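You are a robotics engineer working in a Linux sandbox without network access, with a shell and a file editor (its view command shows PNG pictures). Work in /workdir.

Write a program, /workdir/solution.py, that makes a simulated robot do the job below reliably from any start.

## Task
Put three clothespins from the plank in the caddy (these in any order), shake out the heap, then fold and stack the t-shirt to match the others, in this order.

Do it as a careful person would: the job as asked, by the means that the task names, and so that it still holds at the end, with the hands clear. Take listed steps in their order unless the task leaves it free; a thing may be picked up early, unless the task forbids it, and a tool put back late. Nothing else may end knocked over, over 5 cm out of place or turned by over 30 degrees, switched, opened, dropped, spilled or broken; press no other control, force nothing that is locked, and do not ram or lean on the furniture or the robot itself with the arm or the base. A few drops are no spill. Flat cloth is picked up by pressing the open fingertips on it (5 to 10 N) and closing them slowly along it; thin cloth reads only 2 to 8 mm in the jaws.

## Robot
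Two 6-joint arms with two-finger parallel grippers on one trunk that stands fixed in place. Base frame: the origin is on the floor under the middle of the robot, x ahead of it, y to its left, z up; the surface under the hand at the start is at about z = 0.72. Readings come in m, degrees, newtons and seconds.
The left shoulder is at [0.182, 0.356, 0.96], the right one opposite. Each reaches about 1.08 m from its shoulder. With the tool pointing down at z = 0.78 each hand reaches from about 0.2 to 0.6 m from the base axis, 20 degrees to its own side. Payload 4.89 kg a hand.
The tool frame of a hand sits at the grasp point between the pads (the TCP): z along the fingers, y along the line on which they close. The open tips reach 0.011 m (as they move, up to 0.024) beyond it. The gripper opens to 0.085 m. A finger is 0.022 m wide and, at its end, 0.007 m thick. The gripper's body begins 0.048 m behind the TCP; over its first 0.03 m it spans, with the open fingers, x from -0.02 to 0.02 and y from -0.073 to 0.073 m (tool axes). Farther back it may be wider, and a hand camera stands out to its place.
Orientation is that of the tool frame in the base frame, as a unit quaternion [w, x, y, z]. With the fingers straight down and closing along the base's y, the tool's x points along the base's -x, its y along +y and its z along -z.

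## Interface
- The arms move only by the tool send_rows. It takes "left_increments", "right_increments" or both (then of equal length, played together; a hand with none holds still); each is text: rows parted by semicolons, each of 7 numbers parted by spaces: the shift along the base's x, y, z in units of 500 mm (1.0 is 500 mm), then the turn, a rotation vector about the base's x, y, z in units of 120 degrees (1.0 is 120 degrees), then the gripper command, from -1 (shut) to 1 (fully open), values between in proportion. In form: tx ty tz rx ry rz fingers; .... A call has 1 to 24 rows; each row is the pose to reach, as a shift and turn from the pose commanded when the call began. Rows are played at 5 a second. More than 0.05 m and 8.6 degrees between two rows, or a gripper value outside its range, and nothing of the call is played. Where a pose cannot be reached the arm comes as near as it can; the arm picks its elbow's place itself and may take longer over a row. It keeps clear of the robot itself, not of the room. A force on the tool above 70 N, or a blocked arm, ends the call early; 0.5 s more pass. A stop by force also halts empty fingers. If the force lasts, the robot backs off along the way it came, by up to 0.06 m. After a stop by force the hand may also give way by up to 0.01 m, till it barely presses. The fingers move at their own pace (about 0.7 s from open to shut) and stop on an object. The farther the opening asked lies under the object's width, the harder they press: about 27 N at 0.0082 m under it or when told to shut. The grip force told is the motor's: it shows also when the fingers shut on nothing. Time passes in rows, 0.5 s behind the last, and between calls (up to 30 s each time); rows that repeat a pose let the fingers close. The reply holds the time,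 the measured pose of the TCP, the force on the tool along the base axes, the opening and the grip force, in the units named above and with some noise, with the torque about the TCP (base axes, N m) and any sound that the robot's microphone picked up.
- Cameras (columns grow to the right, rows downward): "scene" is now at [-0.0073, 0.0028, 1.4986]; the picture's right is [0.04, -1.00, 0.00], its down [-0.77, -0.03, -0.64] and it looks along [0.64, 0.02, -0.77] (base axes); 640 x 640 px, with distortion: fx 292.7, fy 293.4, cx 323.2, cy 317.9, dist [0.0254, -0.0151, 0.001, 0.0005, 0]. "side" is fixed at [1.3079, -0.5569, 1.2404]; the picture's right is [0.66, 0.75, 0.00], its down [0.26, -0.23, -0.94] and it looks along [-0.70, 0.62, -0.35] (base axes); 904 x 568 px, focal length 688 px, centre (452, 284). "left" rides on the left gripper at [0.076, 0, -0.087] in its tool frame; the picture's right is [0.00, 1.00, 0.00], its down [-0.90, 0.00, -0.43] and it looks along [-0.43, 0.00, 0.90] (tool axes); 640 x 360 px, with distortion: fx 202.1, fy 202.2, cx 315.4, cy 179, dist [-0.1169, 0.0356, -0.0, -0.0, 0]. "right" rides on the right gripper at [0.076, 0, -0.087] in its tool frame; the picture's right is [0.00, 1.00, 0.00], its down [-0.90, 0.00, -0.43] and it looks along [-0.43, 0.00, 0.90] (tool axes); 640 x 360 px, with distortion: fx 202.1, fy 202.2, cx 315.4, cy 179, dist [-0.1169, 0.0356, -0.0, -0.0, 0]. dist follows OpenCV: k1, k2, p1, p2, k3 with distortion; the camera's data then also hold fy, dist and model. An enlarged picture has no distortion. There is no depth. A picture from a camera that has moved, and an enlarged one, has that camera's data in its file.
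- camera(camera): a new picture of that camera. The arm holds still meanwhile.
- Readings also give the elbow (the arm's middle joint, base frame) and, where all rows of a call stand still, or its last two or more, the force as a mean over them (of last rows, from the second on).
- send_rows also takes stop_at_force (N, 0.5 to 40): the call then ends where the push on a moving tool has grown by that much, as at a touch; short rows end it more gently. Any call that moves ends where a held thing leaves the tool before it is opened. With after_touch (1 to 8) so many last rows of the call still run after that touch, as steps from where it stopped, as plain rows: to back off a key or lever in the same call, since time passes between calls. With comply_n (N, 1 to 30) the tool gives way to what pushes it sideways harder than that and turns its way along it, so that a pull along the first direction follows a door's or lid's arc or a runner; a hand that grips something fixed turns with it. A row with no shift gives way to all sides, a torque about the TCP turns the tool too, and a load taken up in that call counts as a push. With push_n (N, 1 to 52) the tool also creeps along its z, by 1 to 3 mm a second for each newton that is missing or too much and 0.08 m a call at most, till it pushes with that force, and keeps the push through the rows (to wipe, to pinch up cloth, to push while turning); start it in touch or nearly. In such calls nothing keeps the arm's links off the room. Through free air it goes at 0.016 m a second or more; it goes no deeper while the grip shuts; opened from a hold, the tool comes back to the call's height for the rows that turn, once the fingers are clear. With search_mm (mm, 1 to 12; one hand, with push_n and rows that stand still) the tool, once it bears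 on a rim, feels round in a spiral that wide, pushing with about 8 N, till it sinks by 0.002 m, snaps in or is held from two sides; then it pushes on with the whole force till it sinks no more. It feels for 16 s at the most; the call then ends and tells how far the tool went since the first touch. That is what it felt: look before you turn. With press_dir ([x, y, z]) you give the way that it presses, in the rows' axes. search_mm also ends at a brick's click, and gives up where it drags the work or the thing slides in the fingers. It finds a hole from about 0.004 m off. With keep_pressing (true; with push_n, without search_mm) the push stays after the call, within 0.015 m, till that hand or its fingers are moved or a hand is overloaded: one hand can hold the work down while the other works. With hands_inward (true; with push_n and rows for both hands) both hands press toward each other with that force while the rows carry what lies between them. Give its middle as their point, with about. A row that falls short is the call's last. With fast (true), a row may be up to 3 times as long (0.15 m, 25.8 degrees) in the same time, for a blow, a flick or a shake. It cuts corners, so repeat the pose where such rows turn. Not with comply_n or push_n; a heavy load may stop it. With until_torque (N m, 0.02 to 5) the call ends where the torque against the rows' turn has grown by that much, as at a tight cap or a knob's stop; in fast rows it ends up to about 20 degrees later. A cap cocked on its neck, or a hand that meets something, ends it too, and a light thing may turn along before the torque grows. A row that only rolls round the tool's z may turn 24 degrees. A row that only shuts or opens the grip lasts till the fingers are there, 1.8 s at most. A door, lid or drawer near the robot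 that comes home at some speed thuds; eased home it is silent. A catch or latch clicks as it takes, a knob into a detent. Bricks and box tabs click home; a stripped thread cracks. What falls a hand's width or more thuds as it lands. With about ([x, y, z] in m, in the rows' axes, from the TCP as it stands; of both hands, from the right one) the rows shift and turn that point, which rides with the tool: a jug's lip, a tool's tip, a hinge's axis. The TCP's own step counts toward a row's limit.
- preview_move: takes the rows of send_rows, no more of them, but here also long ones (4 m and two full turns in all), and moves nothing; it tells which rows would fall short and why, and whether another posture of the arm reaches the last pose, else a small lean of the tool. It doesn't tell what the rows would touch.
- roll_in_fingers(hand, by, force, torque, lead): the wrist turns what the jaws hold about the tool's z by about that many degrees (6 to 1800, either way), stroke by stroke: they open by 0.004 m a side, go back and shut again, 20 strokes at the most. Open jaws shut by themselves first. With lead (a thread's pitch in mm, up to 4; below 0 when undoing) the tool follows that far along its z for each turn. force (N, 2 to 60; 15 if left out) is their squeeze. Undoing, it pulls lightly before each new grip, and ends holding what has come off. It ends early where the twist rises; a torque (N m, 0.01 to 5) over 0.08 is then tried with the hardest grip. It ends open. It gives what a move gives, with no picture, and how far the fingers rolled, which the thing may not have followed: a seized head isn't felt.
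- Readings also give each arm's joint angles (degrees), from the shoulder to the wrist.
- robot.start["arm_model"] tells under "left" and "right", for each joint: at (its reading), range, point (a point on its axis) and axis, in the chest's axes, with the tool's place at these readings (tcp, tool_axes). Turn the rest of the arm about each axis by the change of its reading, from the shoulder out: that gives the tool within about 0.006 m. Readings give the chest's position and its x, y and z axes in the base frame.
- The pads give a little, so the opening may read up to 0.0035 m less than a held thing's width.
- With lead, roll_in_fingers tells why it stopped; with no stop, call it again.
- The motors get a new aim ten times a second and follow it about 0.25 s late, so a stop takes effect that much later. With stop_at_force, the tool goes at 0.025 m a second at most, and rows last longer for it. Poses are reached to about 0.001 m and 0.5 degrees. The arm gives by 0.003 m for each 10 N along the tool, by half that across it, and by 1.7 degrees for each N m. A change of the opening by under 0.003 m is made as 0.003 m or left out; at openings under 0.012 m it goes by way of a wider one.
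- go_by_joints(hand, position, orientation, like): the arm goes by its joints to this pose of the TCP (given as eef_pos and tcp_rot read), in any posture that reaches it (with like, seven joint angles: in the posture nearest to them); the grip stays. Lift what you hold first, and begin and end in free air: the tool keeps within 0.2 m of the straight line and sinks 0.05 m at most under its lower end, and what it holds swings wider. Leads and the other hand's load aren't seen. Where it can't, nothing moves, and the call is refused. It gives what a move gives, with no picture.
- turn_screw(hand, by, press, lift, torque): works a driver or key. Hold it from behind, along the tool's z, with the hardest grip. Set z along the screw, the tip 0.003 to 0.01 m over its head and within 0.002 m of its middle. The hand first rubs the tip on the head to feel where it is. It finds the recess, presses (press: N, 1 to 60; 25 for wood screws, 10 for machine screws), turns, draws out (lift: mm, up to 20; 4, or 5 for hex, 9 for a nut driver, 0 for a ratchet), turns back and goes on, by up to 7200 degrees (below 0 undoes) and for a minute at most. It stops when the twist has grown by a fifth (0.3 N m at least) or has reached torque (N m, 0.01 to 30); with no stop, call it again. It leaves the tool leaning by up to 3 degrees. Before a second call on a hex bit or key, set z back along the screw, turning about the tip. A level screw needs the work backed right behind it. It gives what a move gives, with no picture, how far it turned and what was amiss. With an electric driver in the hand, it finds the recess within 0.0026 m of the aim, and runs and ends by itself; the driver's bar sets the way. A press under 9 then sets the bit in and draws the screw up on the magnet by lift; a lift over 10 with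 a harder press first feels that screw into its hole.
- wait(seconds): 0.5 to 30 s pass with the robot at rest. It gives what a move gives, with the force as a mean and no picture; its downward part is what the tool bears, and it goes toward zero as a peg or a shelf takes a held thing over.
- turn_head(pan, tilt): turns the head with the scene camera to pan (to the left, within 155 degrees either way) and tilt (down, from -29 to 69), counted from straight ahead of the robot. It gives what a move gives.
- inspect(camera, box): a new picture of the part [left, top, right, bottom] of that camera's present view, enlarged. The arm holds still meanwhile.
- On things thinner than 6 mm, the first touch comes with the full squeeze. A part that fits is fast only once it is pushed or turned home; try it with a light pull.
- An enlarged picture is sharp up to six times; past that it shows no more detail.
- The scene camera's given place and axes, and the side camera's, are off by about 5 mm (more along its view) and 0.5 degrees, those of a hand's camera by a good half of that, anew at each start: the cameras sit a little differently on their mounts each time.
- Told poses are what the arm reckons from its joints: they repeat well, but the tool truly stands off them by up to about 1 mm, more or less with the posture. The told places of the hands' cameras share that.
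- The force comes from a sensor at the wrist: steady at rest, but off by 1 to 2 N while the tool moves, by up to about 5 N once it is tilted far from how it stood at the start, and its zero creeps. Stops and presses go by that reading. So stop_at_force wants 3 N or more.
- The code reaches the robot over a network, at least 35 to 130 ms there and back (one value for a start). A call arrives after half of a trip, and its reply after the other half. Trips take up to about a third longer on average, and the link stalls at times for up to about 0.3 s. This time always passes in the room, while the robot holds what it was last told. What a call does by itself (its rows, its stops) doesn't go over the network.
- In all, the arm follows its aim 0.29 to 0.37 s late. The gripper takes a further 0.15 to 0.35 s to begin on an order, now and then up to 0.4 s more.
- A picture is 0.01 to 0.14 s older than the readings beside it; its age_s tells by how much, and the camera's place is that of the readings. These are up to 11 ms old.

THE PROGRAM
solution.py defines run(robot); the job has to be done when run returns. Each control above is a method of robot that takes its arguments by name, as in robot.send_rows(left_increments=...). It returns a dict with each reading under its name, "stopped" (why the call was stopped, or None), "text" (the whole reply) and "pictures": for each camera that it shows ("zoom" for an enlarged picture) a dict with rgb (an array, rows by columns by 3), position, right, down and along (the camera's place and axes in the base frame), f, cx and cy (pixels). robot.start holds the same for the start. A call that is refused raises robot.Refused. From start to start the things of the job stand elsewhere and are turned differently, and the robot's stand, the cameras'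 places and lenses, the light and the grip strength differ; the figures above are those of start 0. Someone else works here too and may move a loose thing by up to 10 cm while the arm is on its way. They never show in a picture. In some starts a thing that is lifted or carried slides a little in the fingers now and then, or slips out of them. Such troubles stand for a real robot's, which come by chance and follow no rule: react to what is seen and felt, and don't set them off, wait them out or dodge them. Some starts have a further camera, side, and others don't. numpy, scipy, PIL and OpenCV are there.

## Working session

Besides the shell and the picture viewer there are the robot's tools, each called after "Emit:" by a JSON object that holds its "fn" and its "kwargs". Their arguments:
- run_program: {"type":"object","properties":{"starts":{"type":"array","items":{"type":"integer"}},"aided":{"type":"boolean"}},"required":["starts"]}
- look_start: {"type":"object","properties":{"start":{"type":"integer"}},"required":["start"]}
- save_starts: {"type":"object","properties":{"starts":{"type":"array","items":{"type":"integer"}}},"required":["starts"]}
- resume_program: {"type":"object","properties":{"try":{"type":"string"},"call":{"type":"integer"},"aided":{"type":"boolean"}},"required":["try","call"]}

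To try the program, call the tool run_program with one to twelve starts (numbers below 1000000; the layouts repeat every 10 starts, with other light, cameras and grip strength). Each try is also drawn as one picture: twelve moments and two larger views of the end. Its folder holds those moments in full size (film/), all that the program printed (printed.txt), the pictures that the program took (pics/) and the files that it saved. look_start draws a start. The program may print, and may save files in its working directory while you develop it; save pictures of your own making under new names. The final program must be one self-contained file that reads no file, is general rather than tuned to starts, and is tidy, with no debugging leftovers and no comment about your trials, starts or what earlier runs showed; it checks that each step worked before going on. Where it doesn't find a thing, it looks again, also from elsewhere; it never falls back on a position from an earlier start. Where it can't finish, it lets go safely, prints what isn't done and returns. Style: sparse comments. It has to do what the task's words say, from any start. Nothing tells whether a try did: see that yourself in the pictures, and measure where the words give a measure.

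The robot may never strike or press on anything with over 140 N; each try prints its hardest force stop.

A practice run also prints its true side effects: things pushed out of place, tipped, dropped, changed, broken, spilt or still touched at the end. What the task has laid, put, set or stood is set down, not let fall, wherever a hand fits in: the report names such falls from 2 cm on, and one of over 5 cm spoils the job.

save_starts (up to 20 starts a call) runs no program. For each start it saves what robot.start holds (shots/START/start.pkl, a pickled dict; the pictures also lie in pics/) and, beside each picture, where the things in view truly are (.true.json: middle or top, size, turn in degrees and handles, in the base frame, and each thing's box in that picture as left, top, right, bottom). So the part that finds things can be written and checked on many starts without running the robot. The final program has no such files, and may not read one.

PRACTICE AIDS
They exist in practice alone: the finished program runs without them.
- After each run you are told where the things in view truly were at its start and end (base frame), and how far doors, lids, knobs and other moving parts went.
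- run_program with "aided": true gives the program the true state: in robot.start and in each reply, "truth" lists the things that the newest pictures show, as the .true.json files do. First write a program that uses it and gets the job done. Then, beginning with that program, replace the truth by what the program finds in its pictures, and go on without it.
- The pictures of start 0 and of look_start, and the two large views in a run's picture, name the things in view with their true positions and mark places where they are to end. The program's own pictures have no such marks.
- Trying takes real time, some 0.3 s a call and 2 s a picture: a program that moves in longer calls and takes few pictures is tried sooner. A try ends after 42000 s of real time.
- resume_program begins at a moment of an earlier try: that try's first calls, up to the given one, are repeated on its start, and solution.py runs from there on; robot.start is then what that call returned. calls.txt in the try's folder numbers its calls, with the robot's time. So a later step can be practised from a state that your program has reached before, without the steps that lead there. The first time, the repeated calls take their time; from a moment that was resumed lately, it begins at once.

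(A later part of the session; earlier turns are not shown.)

```bash
cd /workdir; ls; wc -l src/*; cat src/a_rig.py
```

```text
__pycache__
lib.py
mk.sh
mock.py
mock2.py
mont.py
old
oldbase.py
orth.py
pics
runs
shots
solution.py
src
start0
v
  196 src/a_rig.py
  161 src/b_see.py
  415 src/d_shirt.py
  102 src/e_fold.py
   76 src/x_debug.py
   35 src/z_exp4.py
   27 src/z_exp5.py
   17 src/z_exp6.py
   44 src/z_exp7.py
   16 src/z_exp8.py
 1089 total
"""Clothespins into the caddy; then the t-shirt is shaken out, folded and put on its pile."""
import cv2
import numpy as np
from scipy.spatial.transform import Rotation

HANDS = ('left', 'right')
SIDE = {'left': 1, 'right': -1}
OTHER = {'left': 'right', 'right': 'left'}
AXIS = {hand: np.array([0.06, 0.42 * SIDE[hand]]) for hand in HANDS}
SHOULDER_Z = 0.96
TABLE_Z = 0.72
TIP = 0.024
OPEN = 0.085
DOWN = Rotation.from_matrix(np.diag([-1.0, 1.0, -1.0]))
TRAVEL, CARRY, LAY, FINE = 0.125, 0.085, 0.05, 0.025


class Trouble(Exception):
    """A step did not work."""


def norm(v):
    return np.linalg.norm(v, axis=-1)


def unit(v):
    return v / np.maximum(norm(v), 1e-9)[..., None]


def heading(v):
    return np.degrees(np.arctan2(v[..., 1], v[..., 0]))


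def toward(degrees):
    return np.stack([np.cos(np.radians(degrees)), np.sin(np.radians(degrees))], -1)


def left_of(v):
    return np.stack([-v[..., 1], v[..., 0]], -1)


def wrap(degrees, period=360):
    return (degrees + period / 2) % period - period / 2


def to(xy=(None, None), z=None, yaw=None, tilt=(None, None), gap=None):
    """A pose of the shut fingertips; tilt is the way they point, in degrees. What is left out stays."""
    return np.array([*xy, z, yaw, *tilt, gap], float)


def finger_axis(tilt):
    angle = np.radians(norm(tilt))[..., None]
    return np.concatenate([unit(tilt) * np.sin(angle), -np.cos(angle)], -1)


def rotation(pose):
    lean = Rotation.from_rotvec([pose[5], -pose[4], 0], degrees=True)
    return lean * Rotation.from_euler('z', pose[3], degrees=True) * DOWN


def tcp(pose):
    return pose[:3] - TIP * finger_axis(pose[4:6])


def arm_plane(hand, xy):
    offset = xy - AXIS[hand]
    return toward(heading(offset) + SIDE[hand] * np.degrees(np.arcsin(0.134 / np.maximum(norm(offset), 0.135))))


def stretch(hand, tip, tilt):
    """Distance from shoulder to wrist; the arm spans 0.13 to 0.817 m."""
    axis = finger_axis(tilt)
    centre = tip - (0.242 + TIP) * axis
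    ahead = arm_plane(hand, centre[..., :2])
    across = np.concatenate([left_of(ahead), 0 * ahead[..., :1]], -1)
    wrist = centre - 0.1 * unit(np.cross(axis, across))
    out = ((wrist[..., :2] - AXIS[hand]) * ahead).sum(-1)
    return np.hypot(out, wrist[..., 2] - SHOULDER_Z) * np.sign(out + 0.05)


def strain(span):
    return 1500 * np.maximum(span - 0.79, 0) + 20000 * np.maximum(span - 0.811, 0) + 6000 * np.maximum(0.17 - span, 0)


def within_reach(hand, poses):
    """Tilts each pose outward or inward as far as the arm needs to get there."""
    extra = np.arange(-45.0, 140)
    tilts = poses[:, None, 4:6] + extra[:, None] * arm_plane(hand, poses[:, None, :2])
    best = (np.abs(extra) + strain(stretch(hand, poses[:, None, :3], tilts))).argmin(1)
    poses = poses.copy()
    poses[:, 4:6] = tilts[np.arange(len(poses)), best]
    return poses


def grip_pose(hand, xy, z, yaws, penalties, pitches=(0, 10, 20, 27, 34, -10, -20, -27, -34, -42)):
    """The best of the given yaws, pitched only so that both fingertips stay level; with its cost."""
    yaw, pitch = (a.ravel() for a in np.meshgrid(yaws, pitches, indexing='ij'))
    tilt = toward(yaw) * pitch[:, None]
    tip = np.stack([0 * yaw + xy[0], 0 * yaw + xy[1], z + 0.011 * np.abs(np.sin(np.radians(pitch)))], -1)
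    twist = np.abs(yaw - heading(xy - AXIS[hand]))
    cost = np.repeat(penalties, len(pitches)) + np.abs(pitch) + strain(stretch(hand, tip, tilt))
    cost += 10 * np.maximum(twist - 140, 0)
    best = cost.argmin()
    return to(xy, tip[best, 2], yaw[best], tilt[best]), cost[best]


class Rig:
    """Both arms, moved along straight legs between poses."""

    def __init__(self, robot):
        self.robot = robot
        self.read = robot.start
        self.sent = {hand: self.measured(hand) for hand in HANDS}
        self.pose = {hand: pose.copy() for hand, pose in self.sent.items()}

    def measured(self, hand):
        w, x, y, z = self.read[hand + '_tcp_rot']
        turn = Rotation.from_quat([x, y, z, w])
        axis = turn.apply([0, 0, 1.0])
        tip = np.array(self.read[hand + '_eef_pos']) + TIP * axis
        tilt = unit(axis[:2]) * np.degrees(np.arccos(np.clip(-axis[2], -1, 1)))
        yaw = (Rotation.from_rotvec([tilt[1], -tilt[0], 0], degrees=True).inv() * turn * DOWN).as_rotvec(degrees=True)[2]
        radial = heading(tip[:2] - AXIS[hand])
        gap = 0 if self.read[hand + '_gripper_force'] > 1.5 else self.gap(hand)
        return to(tip[:2], tip[2], radial + wrap(yaw - radial), tilt, gap)

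    def gap(self, hand):
        return self.read[hand + '_finger_gap']

    def force(self, hand):
        return np.array(self.read[hand + '_force'], float)

    def holds(self, hand):
        return self.pose[hand][6] == 0 and self.gap(hand) > 0.0012

    def picture(self, camera):
        return self.robot.camera(camera=camera)['pictures'][camera]

    def rows(self, legs):
        """Each leg gives poses by hand, and may give its 'pace' (m a row) or its least number of 'rows'."""
        now, last, rows = dict(self.pose), dict(self.sent), []
        for leg in legs:
            aim = {h: np.where(np.isnan(leg[h]), now[h], leg[h]) if h in leg else now[h] for h in HANDS}
            count = leg.get('rows', 1)
            for h in HANDS:
                change = aim[h] - now[h]
                count = max(count, norm(change[:3]) / leg.get('pace', TRAVEL), (abs(change[3]) + norm(change[4:6])) / 22)
            share = np.linspace(0, 1, int(np.ceil(count - 1e-6)) + 1)[1:, None]
            path = {h: within_reach(h, now[h] + share * (aim[h] - now[h])) if h in leg
                    else np.tile(last[h], (len(share), 1)) for h in HANDS}
            for i in range(len(share)):
                parts = int(np.ceil(max(max((rotation(path[h][i]) * rotation(last[h]).inv()).magnitude() / 0.41,
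                                            norm(tcp(path[h][i]) - tcp(last[h])) / 0.14, 1) for h in HANDS)))
                for part in range(1, parts + 1):
                    between = {h: last[h] + part / parts * (path[h][i] - last[h]) for h in HANDS}
                    rows.append({h: np.append(between[h][:6], aim[h][6]) for h in HANDS})
                last = rows[-1]
            now = aim
        return rows, now

    def move(self, *legs, touch=None):
        """Plays the legs. With touch (N) it may end at a contact, and tells whether it did."""
        hands = [h for h in HANDS if any(h in leg for leg in legs)]
        rows, self.pose = self.rows(legs)
        options = {'stop_at_force': touch} if touch else {'fast': True}
        for first in range(0, len(rows), 24):
            batch = rows[first:first + 24]
            text = {h + '_increments': '; '.join(self.row_text(self.sent[h], row[h]) for row in batch) for h in hands}
            self.read = self.robot.send_rows(**text, **options)
            self.sent = dict(batch[-1])
            stopped = self.read['stopped']
            for h in hands:
                found = np.append(self.measured(h)[:6], self.sent[h][6])
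                if stopped or norm(found[:3] - self.sent[h][:3]) > 0.02:
                    self.sent[h] = found
                if stopped:
                    self.pose[h] = found.copy()
            if stopped:
                if touch and 'left the tool' not in stopped:
                    return True
                raise Trouble(stopped)
        return False

    @staticmethod
    def row_text(start, pose):
        turn = (rotation(pose) * rotation(start).inv()).as_rotvec(degrees=True)
        values = [*(tcp(pose) - tcp(start)) / 0.5, *turn / 120, np.clip(2 * pose[6] / OPEN - 1, -1, 1)]
        return ' '.join('%.5f' % value for value in values)

    def nearest_yaw(self, hand, yaw, xy):
        """Of a yaw and its opposite, the one that is quicker to turn to and that the wrist allows at xy."""
        options = wrap(yaw, 180) + np.array([-180, 0, 180])
        twist = np.abs(options - heading(xy - AXIS[hand]))
        return options[(np.abs(options - self.pose[hand][3]) + 20 * np.maximum(twist - 115, 0)).argmin()]
```

```bash
cd /workdir; cat src/b_see.py; cat src/d_shirt.py
```

```text
PRINT_LENGTH = 0.205


def project(picture, points):
    offset = points - np.array(picture['position'])
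    depth = np.maximum(offset @ np.array(picture['along']), 1e-3)
    x, y = offset @ np.array(picture['right']) / depth, offset @ np.array(picture['down']) / depth
    if picture.get('dist') is not None:
        k1, k2, p1, p2, k3 = picture['dist']
        r2 = np.minimum(x * x + y * y, 6)
        scale = 1 + r2 * (k1 + r2 * (k2 + r2 * k3))
        x, y = x * scale + 2 * p1 * x * y + p2 * (r2 + 2 * x * x), y * scale + p1 * (r2 + 2 * y * y) + 2 * p2 * x * y
    return np.stack([picture['f'] * x + picture['cx'], picture.get('fy', picture['f']) * y + picture['cy']], -1)


def sample(picture, points):
    """The picture's colours at a grid of points; black outside it."""
    pixels = np.clip(project(picture, points), -9, 9999).astype(np.float32)
    return cv2.remap(picture['rgb'], pixels[..., 0], pixels[..., 1], cv2.INTER_LINEAR).astype(np.float32)


def redness(colours):
    return np.log((colours[..., 0] + 4) / (colours[..., 1] + 4))


def disc(size):
    return cv2.getStructuringElement(cv2.MORPH_ELLIPSE, (size, size))


def opened(mask, size):
    return cv2.morphologyEx(mask.astype(np.uint8), cv2.MORPH_OPEN, disc(size)) > 0


def blobs(mask, least):
    """Connected parts of at least so many cells, the largest first."""
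    count, labels, stats, _ = cv2.connectedComponentsWithStats(mask.astype(np.uint8))
    order = sorted(range(1, count), key=lambda i: -stats[i, cv2.CC_STAT_AREA])
    return [labels == i for i in order if stats[i, cv2.CC_STAT_AREA] >= least]


class Box:
    """A rectangle on the table."""

    def __init__(self, centre, along, length, width):
        self.centre, self.along, self.length, self.width = np.array(centre, float), np.array(along, float), length, width

    def local(self, points):
        offset = points - self.centre
        return np.stack([offset @ self.along, offset @ left_of(self.along)], -1)

    def at(self, ahead, aside=0.0):
        return self.centre + ahead * self.along + aside * left_of(self.along)

    def distance(self, points):
        """Below zero inside."""
        beyond = np.abs(self.local(points)) - [self.length / 2, self.width / 2]
        return norm(np.maximum(beyond, 0)) + np.minimum(beyond.max(-1), 0)

    def corners(self):
        return np.array([self.at(a * self.length / 2, b * self.width / 2) for a, b in ((1, 1), (1, -1), (-1, -1), (-1, 1))])


class Grid:
    """Cells over a box, for looking at pictures from straight above."""

    def __init__(self, box, cell, margin=0.0):
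        self.cell = cell
        ahead, aside = (np.arange(-size / 2 - margin, size / 2 + margin, cell) for size in (box.length, box.width))
        self.xy = box.at(ahead[:, None, None], aside[None, :, None])

    def warp(self, picture, z):
        return sample(picture, np.dstack([self.xy, np.full(self.xy.shape[:2], z)]))


def cloth_mask(colours):
    colours = cv2.GaussianBlur(colours, (0, 0), 0.8)
    red, lit = redness(colours), colours[..., 0] > 45
    if lit.sum() < 50:
        return lit
    return opened(lit & (red > np.percentile(red[lit], 25) + 0.29), 3)


def print_area(colours, mask, cell):
    """Area of lettering on the cloth: darker and less red than around it, as shadows in folds are not."""
    colours = cv2.GaussianBlur(colours, (0, 0), 0.7)
    inner = cv2.erode(cv2.morphologyEx(mask.astype(np.uint8), cv2.MORPH_CLOSE, disc(9)), disc(int(0.04 / cell) | 1)) > 0
    size = int(0.09 / cell) | 1
    around = cv2.medianBlur(np.clip(colours, 0, 255).astype(np.uint8), size).astype(np.float32)
    ink = (colours[..., 0] < 0.86 * around[..., 0]) & (redness(colours) < redness(around) - 0.025)
    return (ink & inner).sum() * cell ** 2


def ink_of(colours, mask, cell):
    """How much darker than around it the cloth is where it is also less red, as lettering is and shadows are not."""
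    colours = cv2.GaussianBlur(colours, (0, 0), 0.7)
    inner = cv2.erode(cv2.morphologyEx(mask.astype(np.uint8), cv2.MORPH_CLOSE, disc(int(0.035 / cell) | 1)), disc(5)) > 0
    around = cv2.medianBlur(np.clip(colours, 0, 255).astype(np.uint8), int(0.09 / cell) | 1).astype(np.float32)
    dark = 1 - colours[..., 0] / (around[..., 0] + 1)
    return np.clip(dark, 0, 0.3) * (inner & (dark > 0.1) & (redness(colours) < redness(around) - 0.02))


def find_print(ink, grid, body):
    """The frame of the line of lettering, pointing to the side of the garment's middle; and how clear it is."""
    points, weights = grid.xy[ink > 0], ink[ink > 0] * grid.cell ** 2 / 0.3
    best, frame = 0, None
    for angle in np.arange(0, 180, 3.0) if len(points) > 20 else []:
        axes = Box(points.mean(0), toward(angle), 0, 0)
        cells = np.clip(np.round(axes.local(points) / 0.004).astype(int) + 150, 0, 299)
        image = np.zeros((300, 300), np.float32)
        np.add.at(image, tuple(cells.T), weights)
        band = cv2.boxFilter(image, -1, (int(PRINT_LENGTH / 0.004) | 1, 7), normalize=False)
        _, score, _, (column, row) = cv2.minMaxLoc(band - 0.5 * (np.roll(band, 7, 0) + np.roll(band, -7, 0)))
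        if score > best:
            best, frame = score, Box(axes.at((row - 150) * 0.004, (column - 150) * 0.004), axes.along, 0.036, PRINT_LENGTH + 0.03)
    if frame is None:
        return None, 0
    for _ in range(2):
        inside = frame.distance(points) < 0
        ahead, aside = frame.local(points[inside]).T
        slope, offset = np.polyfit(aside, ahead, 1, w=np.sqrt(weights[inside]))
        middle = np.percentile(aside, [2, 98]).mean()
        frame.centre, frame.along = frame.at(offset + slope * middle, middle), unit(frame.at(1, -slope) - frame.centre)
    frame.along = frame.along * np.sign(frame.local(body)[0])
    return frame, best / (0.028 * PRINT_LENGTH)


def tip_of(points, score):
    """The point with the highest score, and the way from it into the cloth."""
    tip = points[np.argsort(score)[-6:]].mean(0)
    return tip, unit(points[norm(points - tip) < 0.07].mean(0) - tip)


def outline(local, ahead, half=0.015):
    """Right and left edge of a band across points in a garment's frame."""
    aside = local[np.abs(local[:, 0] - ahead) < half, 1]
    if len(aside) < 20:
        raise Trouble('the shirt is not where its outline should be')
    low, high = np.percentile(aside, [1, 99])
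    return np.array([low, high]) + (high - low) * np.array([-0.01, 0.01])


def find_hem(points, width):
    """Best fit of a square end of this width, with its body away from the robot: its frame and score."""
    cell, depth = 0.006, 0.3
    ahead, aside = np.meshgrid(np.arange(-0.05, depth, cell), np.arange(-width / 2 - 0.05, width / 2 + 0.05, cell), indexing='ij')
    inward = np.minimum(ahead, width / 2 - np.abs(aside))
    inside, outside = (inward > 0.008) & (inward < 0.045), inward < -0.008
    template = (inside / inside.sum() - outside / outside.sum()).astype(np.float32)
    best = (-1, None)
    for angle in np.arange(-105, 106, 2.5):
        frame = Box(points.mean(0), toward(angle), 0, 0)
        cells = np.clip(np.round(frame.local(points) / cell).astype(int) + 100, 0, 199)
        image = np.zeros((200, 200), np.float32)
        image[cells[:, 0], cells[:, 1]] = 1
        _, score, _, (column, row) = cv2.minMaxLoc(cv2.matchTemplate(image, template, cv2.TM_CCORR))
        if score > best[0]:
            middle = frame.at((row - 100) * cell - ahead[0, 0], (column - 100) * cell - aside[0, 0])
            best = (score, Box(middle, frame.along, 0, width))
    return best[1], best[0]


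BODY_WIDTH, BODY_LENGTH, SLEEVE_SPAN, SLEEVE_AT = 0.475, 0.68, 0.69, 0.51
JAW = 0.046


class Shirt:
    """Shakes the heap out, lays it face down, folds it and stacks it."""

    def __init__(self, rig, scene):
        self.rig, self.scene = rig, scene
        self.outer = 'left' if scene.heap[1] > scene.pile.centre[1] else 'right'
        self.inner, self.side = OTHER[self.outer], SIDE[self.outer]
        table = scene.table
        self.near = table.centre[0] - table.length / 2
        self.end = table.centre[1] + self.side * table.width / 2
        blocked = np.vstack([scene.caddy.corners(), scene.plank.corners()])[:, 1]
        self.limit = self.side * (self.side * blocked).max()
        self.middle = (self.end + self.limit) / 2
        self.grid = Grid(table, 0.003, 0.01)
        self.free = scene.pile.distance(self.grid.xy) > 0.07
        self.spot = self.plan_spot()
        self.points, self.ink = None, 0.0

    def plan_spot(self):
        """Middle of the hem and direction of a flat shirt that is clear of things and within reach."""
        scene = self.scene
        x, y, angle = (a.ravel() for a in np.meshgrid(self.near + np.arange(0.02, 0.2, 0.01),
                                                      self.middle + np.arange(-0.25, 0.25, 0.01), np.arange(-35, 36, 2.5)))
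        hem, along = np.stack([x, y], -1), toward(angle)

        def at(ahead, aside):
            return hem + ahead * along + aside * left_of(along)

        def over(value):
            return np.maximum(value, 0)

        cost = 0.0004 * np.abs(angle) + 0.1 * x
        for hand, s in SIDE.items():
            for ahead in np.arange(0, 0.63, 0.05):
                edge = at(ahead, s * BODY_WIDTH / 2)
                cost += 2 * over(scene.table.distance(edge) + 0.025)
            cost += 0.5 * over(scene.table.distance(at(SLEEVE_AT, s * SLEEVE_SPAN / 2)) + 0.01)
            cost += 2 * over(0.36 - norm(at(0.03, -s * 0.085) - AXIS[hand]))
            cost += 2 * over(scene.table.distance(at(BODY_LENGTH, s * 0.12)) + 0.02)
            cost += 2 * over(norm(at(BODY_LENGTH, s * 0.22) - AXIS[hand]) - 0.99)
            cost += over(norm(at(0.58, s * 0.1) - AXIS[hand]) - 0.95)
            cost += 4 * over(0.3 - norm(at(0, s * 0.22) - AXIS[hand]))
        cost += 2 * over(norm(at(0.33, 0) - AXIS[self.inner]) - 0.92)
        for thing, body_weight, sleeve_weight in ((scene.caddy, 4, 2), (scene.plank, 0.6, 0.1)):
            corners = thing.corners()
            rim = np.vstack([corners, (corners + np.roll(corners, 1, 0)) / 2])[:, None] - hem
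            ahead, aside = (rim * along).sum(-1), -self.side * (rim * left_of(along)).sum(-1)
            sleeve = np.interp(ahead, [0.34, 0.39, SLEEVE_AT, 0.64, 0.72], [0, 0.27, SLEEVE_SPAN / 2, 0.24, 0])
            cost += body_weight * over((BODY_WIDTH / 2 + 0.03 - aside) * (ahead < 0.7)).max(0)
            cost += sleeve_weight * over(sleeve + 0.025 - aside).max(0)
        return Box(hem[cost.argmin()], along[cost.argmin()], 0, BODY_WIDTH)

    def see(self, hands, z=TABLE_Z + 0.004):
        """The cloth on the table, from the cameras of these hands."""
        mask, self.ink = False, 0.0
        for hand in hands:
            colours = self.grid.warp(self.rig.picture(hand), z)
            seen = cloth_mask(colours) & self.free
            mask = mask | seen
            self.ink = max(self.ink, print_area(colours, seen, self.grid.cell))
        parts = blobs(mask, 400)
        if not parts:
            raise Trouble('the shirt is not in sight')
        self.points = self.grid.xy[parts[0]]
        return self.points

    def hover(self, hand, xy, yaw, height=0.3):
        """A pose from which the hand's camera has xy in the clear middle of its view."""
        yaw = self.rig.nearest_yaw(hand, yaw, xy)
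        return to(xy + (0.05 - 0.1 * height) * toward(yaw), TABLE_Z + height, yaw, (0, 0), OPEN)

    def overview(self, centre, along, *before, spread=0.19, height=0.42, z=TABLE_Z + 0.004):
        """Both hands look down on the garment, each from its own side."""
        poses = {}
        for hand, s in SIDE.items():
            xy = centre + s * spread * left_of(along)
            xy = AXIS[hand] + unit(xy - AXIS[hand]) * min(norm(xy - AXIS[hand]), 0.86)
            poses[hand] = to(xy, TABLE_Z + height, heading(along) - 90 * s, (0, 0), OPEN)
        self.rig.move(*before, poses)
        return self.see(HANDS, z)

    def pinch(self, edges, jaw=JAW, slack=20, sweep=True, depth=0.002, yaws=None):
        """Takes up cloth at {hand: (edge point, way into the cloth)}; tells whether every hand has some."""
        rig, poses, ways = self.rig, {}, {}
        turns = np.arange(-slack, slack + 1, 5.0)
        for hand, (edge, inward) in edges.items():
            xy = edge + (jaw / 2 - 0.007) * inward
            on_plank = self.scene.plank.distance(xy + np.outer([-0.5, 0, 0.5], inward) * jaw).min() < 0.008
            z = (self.scene.plank_z if on_plank else TABLE_Z) - depth
            if yaws:
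                options, penalties = yaws[hand] + turns, 0.7 * np.abs(turns)
            else:
                options = (wrap(heading(inward) + 90, 180) + np.array([-180, 0, 180])[:, None] + turns).ravel()
                penalties = 0.7 * np.abs(np.tile(turns, 3)) + 0.1 * np.abs(options - rig.pose[hand][3])
            poses[hand], cost = grip_pose(hand, xy, z, options, penalties)
            if cost > 250:
                raise Trouble('the cloth is out of reach')
            closing = toward(poses[hand][3] + 90)
            ways[hand] = closing * np.sign(closing @ inward) * (jaw / 2 - 0.003) * sweep

        def leg(up, share, gap, **options):
            return {h: to(p[:2] + share * ways[h], p[2] + up, p[3], p[4:6], gap) for h, p in poses.items()} | options

        # The hand follows the closing, so that the finger on the cloth stands still and the shirt stays put.
        rig.move(leg(0.09, 0, jaw), leg(0.045, 0, jaw), leg(0.018, 0, jaw), leg(0.006, 0, jaw), leg(0, 0, jaw, rows=2),
                 leg(0, 0.35, 0.65 * jaw), leg(0, 0.7, 0.3 * jaw), leg(0.001, 1, 0.01), leg(0.001, 1, 0), leg(0.001, 1, 0))
        return all(rig.holds(hand) for hand in edges)

    def let_go(self, hands, gap=0.05, up=0.08):
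        """The legs that open these hands and lift them off."""
        return [{h: to(gap=gap) for h in hands}, {h: to(z=self.rig.pose[h][2] + up) for h in hands} | {'pace': 0.04}]

    def take(self, find, thickest=0.02, **options):
        """Pinches where find() says, with a new look and a firmer press after a miss."""
        for attempt in range(3):
            edges = find()
            looked = {hand: self.rig.pose[hand].copy() for hand in edges}
            if self.pinch(edges, depth=0.002 + 0.0012 * attempt, **options):
                if attempt or all(self.rig.gap(hand) < thickest for hand in edges):
                    return
            self.rig.move(*self.let_go(edges), looked)
        raise Trouble('the fingers get no hold of the cloth')

    def pair(self, centre, across, width, z, yaws=None, **options):
        """Both hands on a line that runs from the right one to the left one."""
        return {hand: to(centre + s * width / 2 * across, z, yaws and yaws[hand], (0, 0)) for hand, s in SIDE.items()} | options

    def span(self):
        return norm(self.rig.pose['left'][:3] - self.rig.pose['right'][:3])

    def tauten(self, centre, across, z, width, most):
        """Draws the hands apart until the cloth between them is just taut; gives that width."""
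< truncated lines 298-310 >
...aticmethod
    def shake(leg, z, stroke=0.08):
        """Legs for two sharp strokes down from z and back."""
        return [leg(z - down) for down in (stroke, 0, stroke, 0, 0)]

    def hang_up(self):
        """The outer hand lifts the heap by its farthest corner, shakes it and trails its lowest tip on the table."""
        rig, hand = self.rig, self.outer
        rig.move({hand: self.hover(hand, self.scene.heap, 0, 0.42)})

        def corner():
            points = self.see([hand], TABLE_Z + 0.015)
            score = norm(points - points.mean(0)) - np.maximum(norm(points - AXIS[hand]) - 0.95, 0)
            return {hand: tip_of(points, score - 5 * np.maximum(self.scene.table.distance(points) + 0.02, 0))}

        self.take(corner, jaw=0.06, slack=40, thickest=OPEN)
        top = np.array([self.near + 0.14, self.limit + self.side * 0.16])
        top[0] = max(top[0], AXIS[hand][0] + np.sqrt(max(0.5 ** 2 - (top[1] - AXIS[hand][1]) ** 2, 0)))
        way = unit(np.array([self.near + 0.66, self.end - self.side * 0.1]) - top)
        yaw = rig.nearest_yaw(hand, heading(top - AXIS[hand]), top)
        start = rig.pose[hand][:2]
        rig.move({hand: to(z=TABLE_Z + 0.06), 'pace': 0.03}, {hand: to(start + 0.3 * (top - start), 1.15), 'pace': CARRY},
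                 {hand: to(top, 1.6, yaw, 45 * arm_plane(hand, top))}, *self.shake(lambda z: {hand: to(z=z)}, 1.6))
        tip = top + 0.1 * way
        rig.move({hand: to(top + 0.1 * way, 1.49), 'pace': CARRY}, {hand: to(top + 0.35 * way, 1.31), 'pace': CARRY},
                 {hand: to(top + 0.58 * way, 1.2, tilt=20 * way), 'pace': CARRY},
                 {self.inner: self.hover(self.inner, tip, heading(way) + 90, 0.25)})

        def lowest():
            points = self.see([self.inner])
            return {self.inner: tip_of(points, -(points @ way))}

        self.take(lowest, slack=45, thickest=0.009)

    def open_diagonal(self):
        """Stretches the shirt between two opposite corners, lays it down and takes the corner that trails."""
        rig, outer, inner = self.rig, self.outer, self.inner
        across, y = np.array([0.0, 1.0]), self.middle + self.side * 0.03
        centre, width = np.array([self.near + 0.45, y]), min(self.span(), 0.66)
        yaws = {hand: rig.nearest_yaw(hand, 0, centre + s * 0.35 * across) for hand, s in SIDE.items()}
        rig.move({inner: to(z=TABLE_Z + 0.06), 'pace': 0.03}, self.pair(centre, across, width, 1.36, yaws),
                 *self.shake(lambda z: self.pair(centre, across, width, z), 1.36))
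        width = self.tauten(centre, across, 1.36, width, 0.76)
        first, last = np.array([self.near + 0.62, y]), np.array([self.near + 0.08, y])
        low = self.pair(last, across, width - 0.02, TABLE_Z + 0.04, pace=0.06)
        low[inner][2] += 0.1
        rig.move(*self.shake(lambda z: self.pair(centre, across, width, z), 1.36)[:-1],
                 self.pair(first, across, width, 1.24, pace=CARRY), low)
        far = np.array([self.near + 0.48, y - self.side * 0.05])
        rig.move(*self.let_go([outer]), {outer: self.hover(outer, far, 90, 0.28)})

        def trailing():
            points = self.see([outer])
            return {outer: tip_of(points, points @ toward(-12 * self.side))}

        self.take(trailing, slack=45, thickest=0.009)

    def front_shows(self, centre, across, width, z):
        """Whether the print of the hanging shirt faces the robot."""
        aside, drop = np.arange(-width / 2, width / 2 + 0.1, 0.003), np.arange(0.02, 0.5, 0.003)
        line = centre + self.side * aside[:, None] * across
        points = np.dstack([np.tile(line, (len(drop), 1, 1)), np.tile(z - drop[:, None], len(aside))])
        colours = sample(self.rig.picture('scene'), points)
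        red = redness(colours)
        return print_area(colours, (red > np.median(red) - 0.2) & (colours[..., 0] > 35), 0.003) > 0.0006

    def lay_by_side(self):
        """Lays the shirt, held along one side, face down and aslant, so that each hand can get at a hem corner."""
        rig = self.rig
        inward = min(-self.side * self.limit - 0.05, 0.66 - self.side * self.end, 0.3)
        slant = np.clip(np.degrees(np.arcsin(np.clip((inward + 0.23) / BODY_WIDTH, 0, 1))), 5, 28)
        along = toward(self.side * (90 - slant))
        across, outward = self.side * along, -self.side * left_of(along)
        far_corner = np.array([max(self.near + 0.05, 0.32) + BODY_WIDTH * outward[0] - 0.01, -self.side * inward])
        self.hem = Box(far_corner - BODY_WIDTH / 2 * outward, along, 0, BODY_WIDTH)
        width = self.span()
        far = far_corner + along * (width / 2 + 0.02)
        centre = far - 0.2 * outward
        yaws = {h: rig.nearest_yaw(h, heading(across), centre + s * width / 2 * across) for h, s in SIDE.items()}
        rig.move({self.outer: to(z=TABLE_Z + 0.06), 'pace': 0.03}, self.pair(centre, across, width - 0.04, 1.4, yaws),
                 *self.shake(lambda z: self.pair(centre, across, width - 0.04, z), 1.4))
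        width = self.tauten(centre, across, 1.4, width - 0.04, 0.68)
        near = far - 0.45 * outward
        first, last = (far + 0.04 * outward, near) if self.front_shows(centre, across, width, 1.4) else (near - 0.06 * outward, far)
        rig.move(*self.shake(lambda z: self.pair(centre, across, width, z), 1.4)[:-1],
                 self.pair(first, across, width, 1.27, pace=CARRY), self.pair(first, across, width, 1.22),
                 self.pair(last, across, width, TABLE_Z + 0.03, pace=0.06))
        self.overview(far_corner - 0.23 * outward + 0.2 * along, toward(self.side * 30), *self.let_go(HANDS))

    def hem_corners(self):
        hem, score = find_hem(self.points, BODY_WIDTH)
        if score < 0.6:
            raise Trouble('no hem to be seen')
        local, edges = hem.local(self.points), {}
        for hand, s in SIDE.items():
            close = norm(local - [0, s * BODY_WIDTH / 2]) < 0.1
            corner = self.points[close][np.argsort(local[close] @ [-1, s])[-4:]].mean(0)
            edges[hand] = (corner - s * 0.022 * left_of(hem.along) - 0.002 * hem.along, hem.along)
        return hem, edges

    def lay_by_hem(self):
        """Lifts the shirt by both hem corners, shakes it and lays it out flat with the hem toward the robot."""
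        rig, spot = self.rig, self.spot
        looks = iter([lambda: None, lambda: self.see(HANDS), lambda: self.see(HANDS)])

        def corners():
            next(looks)()
            return self.hem_corners()[1]

        angle = heading(self.hem_corners()[0].along)
        self.take(corners, slack=30, yaws={h: angle - 90 * s for h, s in SIDE.items()})
        across, width = left_of(spot.along), min(self.span() + 0.01, BODY_WIDTH - 0.025)
        yaws = {h: heading(spot.along) - 90 * s for h, s in SIDE.items()}
        centre, top = spot.at(0.42), TABLE_Z + BODY_LENGTH
        between = (rig.pose['left'][:2] + rig.pose['right'][:2] + 2 * centre) / 4
        rig.move({h: to(z=TABLE_Z + 0.06) for h in HANDS} | {'pace': 0.03},
                 self.pair(between, toward((angle + heading(spot.along)) / 2 + 90), width - 0.01, 1.15, pace=CARRY),
                 self.pair(centre, across, width, top + 0.13, yaws),
                 *self.shake(lambda z: self.pair(centre, across, width, z), top + 0.13))
        rig.move(self.pair(spot.at(BODY_LENGTH), across, width, top + 0.01, pace=0.06),
                 self.pair(spot.at(BODY_LENGTH - 0.08), across, width, top - 0.07, pace=LAY),
                 self.pair(spot.at(0.08), across, width, TABLE_Z + 0.06, pace=0.06),
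                 self.pair(spot.at(0.02), across, width, TABLE_Z + 0.015, pace=0.04))
        self.overview(spot.at(0.34), spot.along, *self.let_go(HANDS))

    def flat_frame(self):
        """The frame of the flat shirt, from the middle of its hem toward its collar; and its length."""
        hem, score = find_hem(self.points, BODY_WIDTH)
        local = hem.local(self.points)
        stations = np.arange(0.05, 0.38, 0.04)
        edges = np.array([outline(local, ahead) for ahead in stations])
        slope, offset = np.polyfit(stations, edges.mean(1), 1)
        frame = Box(hem.at(0, offset), unit(hem.at(1, slope) - hem.centre), 0, np.diff(edges).mean())
        local = frame.local(self.points)
        start = np.percentile(local[np.abs(local[:, 1]) < 0.14, 0], 0.5) - 0.003
        frame.centre = frame.at(start)
        frame.length = min(local[np.abs(local[:, 1] - s * 0.1) < 0.02, 0].max() for s in (1, -1)) - start
        return frame, score

    def turn_over(self, hand, end, height, tilt):
        """Legs that carry a pinched edge over in an arc."""
        start = self.rig.pose[hand]
        radius = norm(end - start[:2]) / 2
        legs = []
        for angle in np.linspace(0, np.pi, 5 + int(radius / 0.03))[1:]:
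            share = (1 - np.cos(angle)) / 2
            z = start[2] + share * (height - start[2]) + 0.72 * radius * np.sin(angle)
            legs.append({hand: to(start[:2] + share * (end - start[:2]), z, tilt=start[4:6] + share * (tilt - start[4:6]))})
        return legs

    def fold_in(self, frame, edges):
        """Pinches these edges and turns each over the fold line on its side."""
        rig, across, half = self.rig, left_of(frame.along), self.scene.pile.width / 2 - 0.004
        if not self.pinch(edges, slack=10):
            rig.move(*self.let_go(edges))
            return
        legs = []
        for hand, (edge, inward) in edges.items():
            s = SIDE[hand]
            ahead, aside = frame.local(edge + (JAW - 0.012) * inward)
            end = frame.at(ahead, s * (2 * half + 0.01) - aside)
            legs += self.turn_over(hand, end, TABLE_Z + 0.022, s * 15 * across)
            legs += [{hand: to()}, {hand: to(gap=0.04)}, {hand: to(z=TABLE_Z + 0.09), 'pace': 0.04},
                     {hand: to(frame.at(ahead, s * 0.25), TABLE_Z + 0.16, tilt=(0, 0))}]
        rig.move(*legs)

    def fold_sides(self, frame):
        across = left_of(frame.along)

        def hem_edges():
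            sides = outline(frame.local(self.points), 0.04)
            return {h: (frame.at(0.04, sides[int(s > 0)]), -s * across) for h, s in SIDE.items()
                    if s * sides[int(s > 0)] > self.scene.pile.width / 2 + 0.05}

        def sleeves():
            local, edges = frame.local(self.points), {}
            upper = local[:, 0] > 0.4
            for hand, s in SIDE.items():
                on_table = 5 * np.maximum(self.scene.table.distance(self.points[upper]) + 0.012, 0)
                tip, _ = tip_of(self.points[upper], s * local[upper, 1] - on_table - 0.1 * np.abs(local[upper, 0] - SLEEVE_AT))
                if s * frame.local(tip)[1] > self.scene.pile.width / 2 + 0.05:
                    edges[hand] = (tip, -s * across)
            return edges

        for find in self.fold_order(hem_edges, sleeves):
            edges = find()
            if edges:
                self.fold_in(frame, edges)
                self.overview(frame.at(0.34), frame.along, height=0.3)

    def fold_order(self, hem_edges, sleeves):
        return hem_edges, sleeves, hem_edges, sleeves

    def fold_up(self, frame):
        """Turns the hem end of the strip over toward the collar."""
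        rig, along = self.rig, frame.along
        looks = iter([lambda: None, lambda: self.see(HANDS), lambda: self.see(HANDS)])

        def corners():
            next(looks)()
            local, edges = frame.local(self.points), {}
            sides = outline(local, 0.05)
            for hand, s in SIDE.items():
                aside = sides[int(s > 0)] - s * 0.04
                edges[hand] = (frame.at(np.percentile(local[np.abs(local[:, 1] - aside) < 0.012, 0], 0.5), aside), along)
            self.grips = edges
            return edges

        self.take(corners, slack=0, yaws={h: heading(along) - 90 * s for h, s in SIDE.items()})
        local = frame.local(self.points)
        collar = np.mean([local[np.abs(local[:, 1] - s * 0.1) < 0.02, 0].max() for s in (1, -1)])
        fold = collar - (self.scene.pile.length - 0.005)
        arcs = []
        for hand in HANDS:
            held = frame.local(self.grips[hand][0])[0] + JAW - 0.012
            end = frame.at(2 * fold - held - 0.014, frame.local(rig.pose[hand][:2])[1])
            arcs.append(self.turn_over(hand, end, TABLE_Z + 0.04, -20 * along))
        count = min(map(len, arcs))
        rig.move(*[a | b for a, b in zip(arcs[0][-count:], arcs[1][-count:])], {h: to() for h in HANDS})
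        self.overview(frame.at(0.5), along, *self.let_go(HANDS, 0.04), height=0.3, z=TABLE_Z + 0.015)

    def stack(self, frame):
        """Lifts the folded shirt by its fold, and lays it on the pile collar first, which turns it face up."""
        rig, hand, pile, along = self.rig, self.inner, self.scene.pile, frame.along
        looks = iter([lambda: None, lambda: self.see(HANDS), lambda: self.see(HANDS)])
        turn = wrap(heading(pile.along) - heading(along))
        yaw = heading(along) - 90 * SIDE[hand]
        if abs(turn) > 90:
            turn = 180 * SIDE[hand] + wrap(turn + 180)

        def fold_edge():
            next(looks)()
            local = frame.local(self.points)
            start = np.percentile(local[:, 0], 1)
            aside = outline(local, start + 0.06).mean()
            self.length = np.percentile(local[:, 0], 99.5) - start
            return {hand: (frame.at(local[np.abs(local[:, 1] - aside) < 0.03, 0].min(), aside), along)}

        xy = np.array([0.5, self.end])
        park = to(xy, 1.15, heading(xy - AXIS[self.outer]) - 60 * self.side)
        rig.move({self.outer: park})
        self.take(fold_edge, jaw=0.06, slack=25, thickest=OPEN, yaws={hand: yaw})
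        length = self.length - 0.04
        start = rig.pose[hand].copy()
        legs = [{hand: to(start[:2] + length * (1 - np.cos(a)) * along, TABLE_Z + length * np.sin(a)), 'pace': LAY}
                for a in np.radians([20, 40, 60])]
        top = self.scene.pile_z
        first, last = pile.at(-pile.length / 2 - 0.02), pile.at(pile.length / 2 - 0.035)
        rig.move(*legs, {hand: to(start[:2] + 0.6 * length * along, top + length + 0.08, tilt=(0, 0)), 'pace': LAY},
                 {hand: to(first, yaw=start[3] + turn), 'pace': 0.07}, {hand: to(), 'rows': 3})
        rig.move({hand: to(first, top + length + 0.01), 'pace': 0.035},
                 {hand: to(last, top + 0.035, tilt=-25 * pile.along), 'pace': 0.035}, {hand: to()})
        back = -0.08 * finger_axis(rig.sent[hand][4:6])
        rig.move({hand: to(gap=0.05)}, {hand: to(last + back[:2], top + 0.045 + back[2]), 'pace': 0.03},
                 {hand: self.hover(hand, pile.at(-0.05), 90, 0.4)})

    def do(self):
        self.hang_up()
        self.open_diagonal()
        self.lay_by_side()
        self.lay_by_hem()
        frame, score = self.flat_frame()
        self.fold_sides(frame)
        self.fold_up(frame)
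        self.stack(frame)
```

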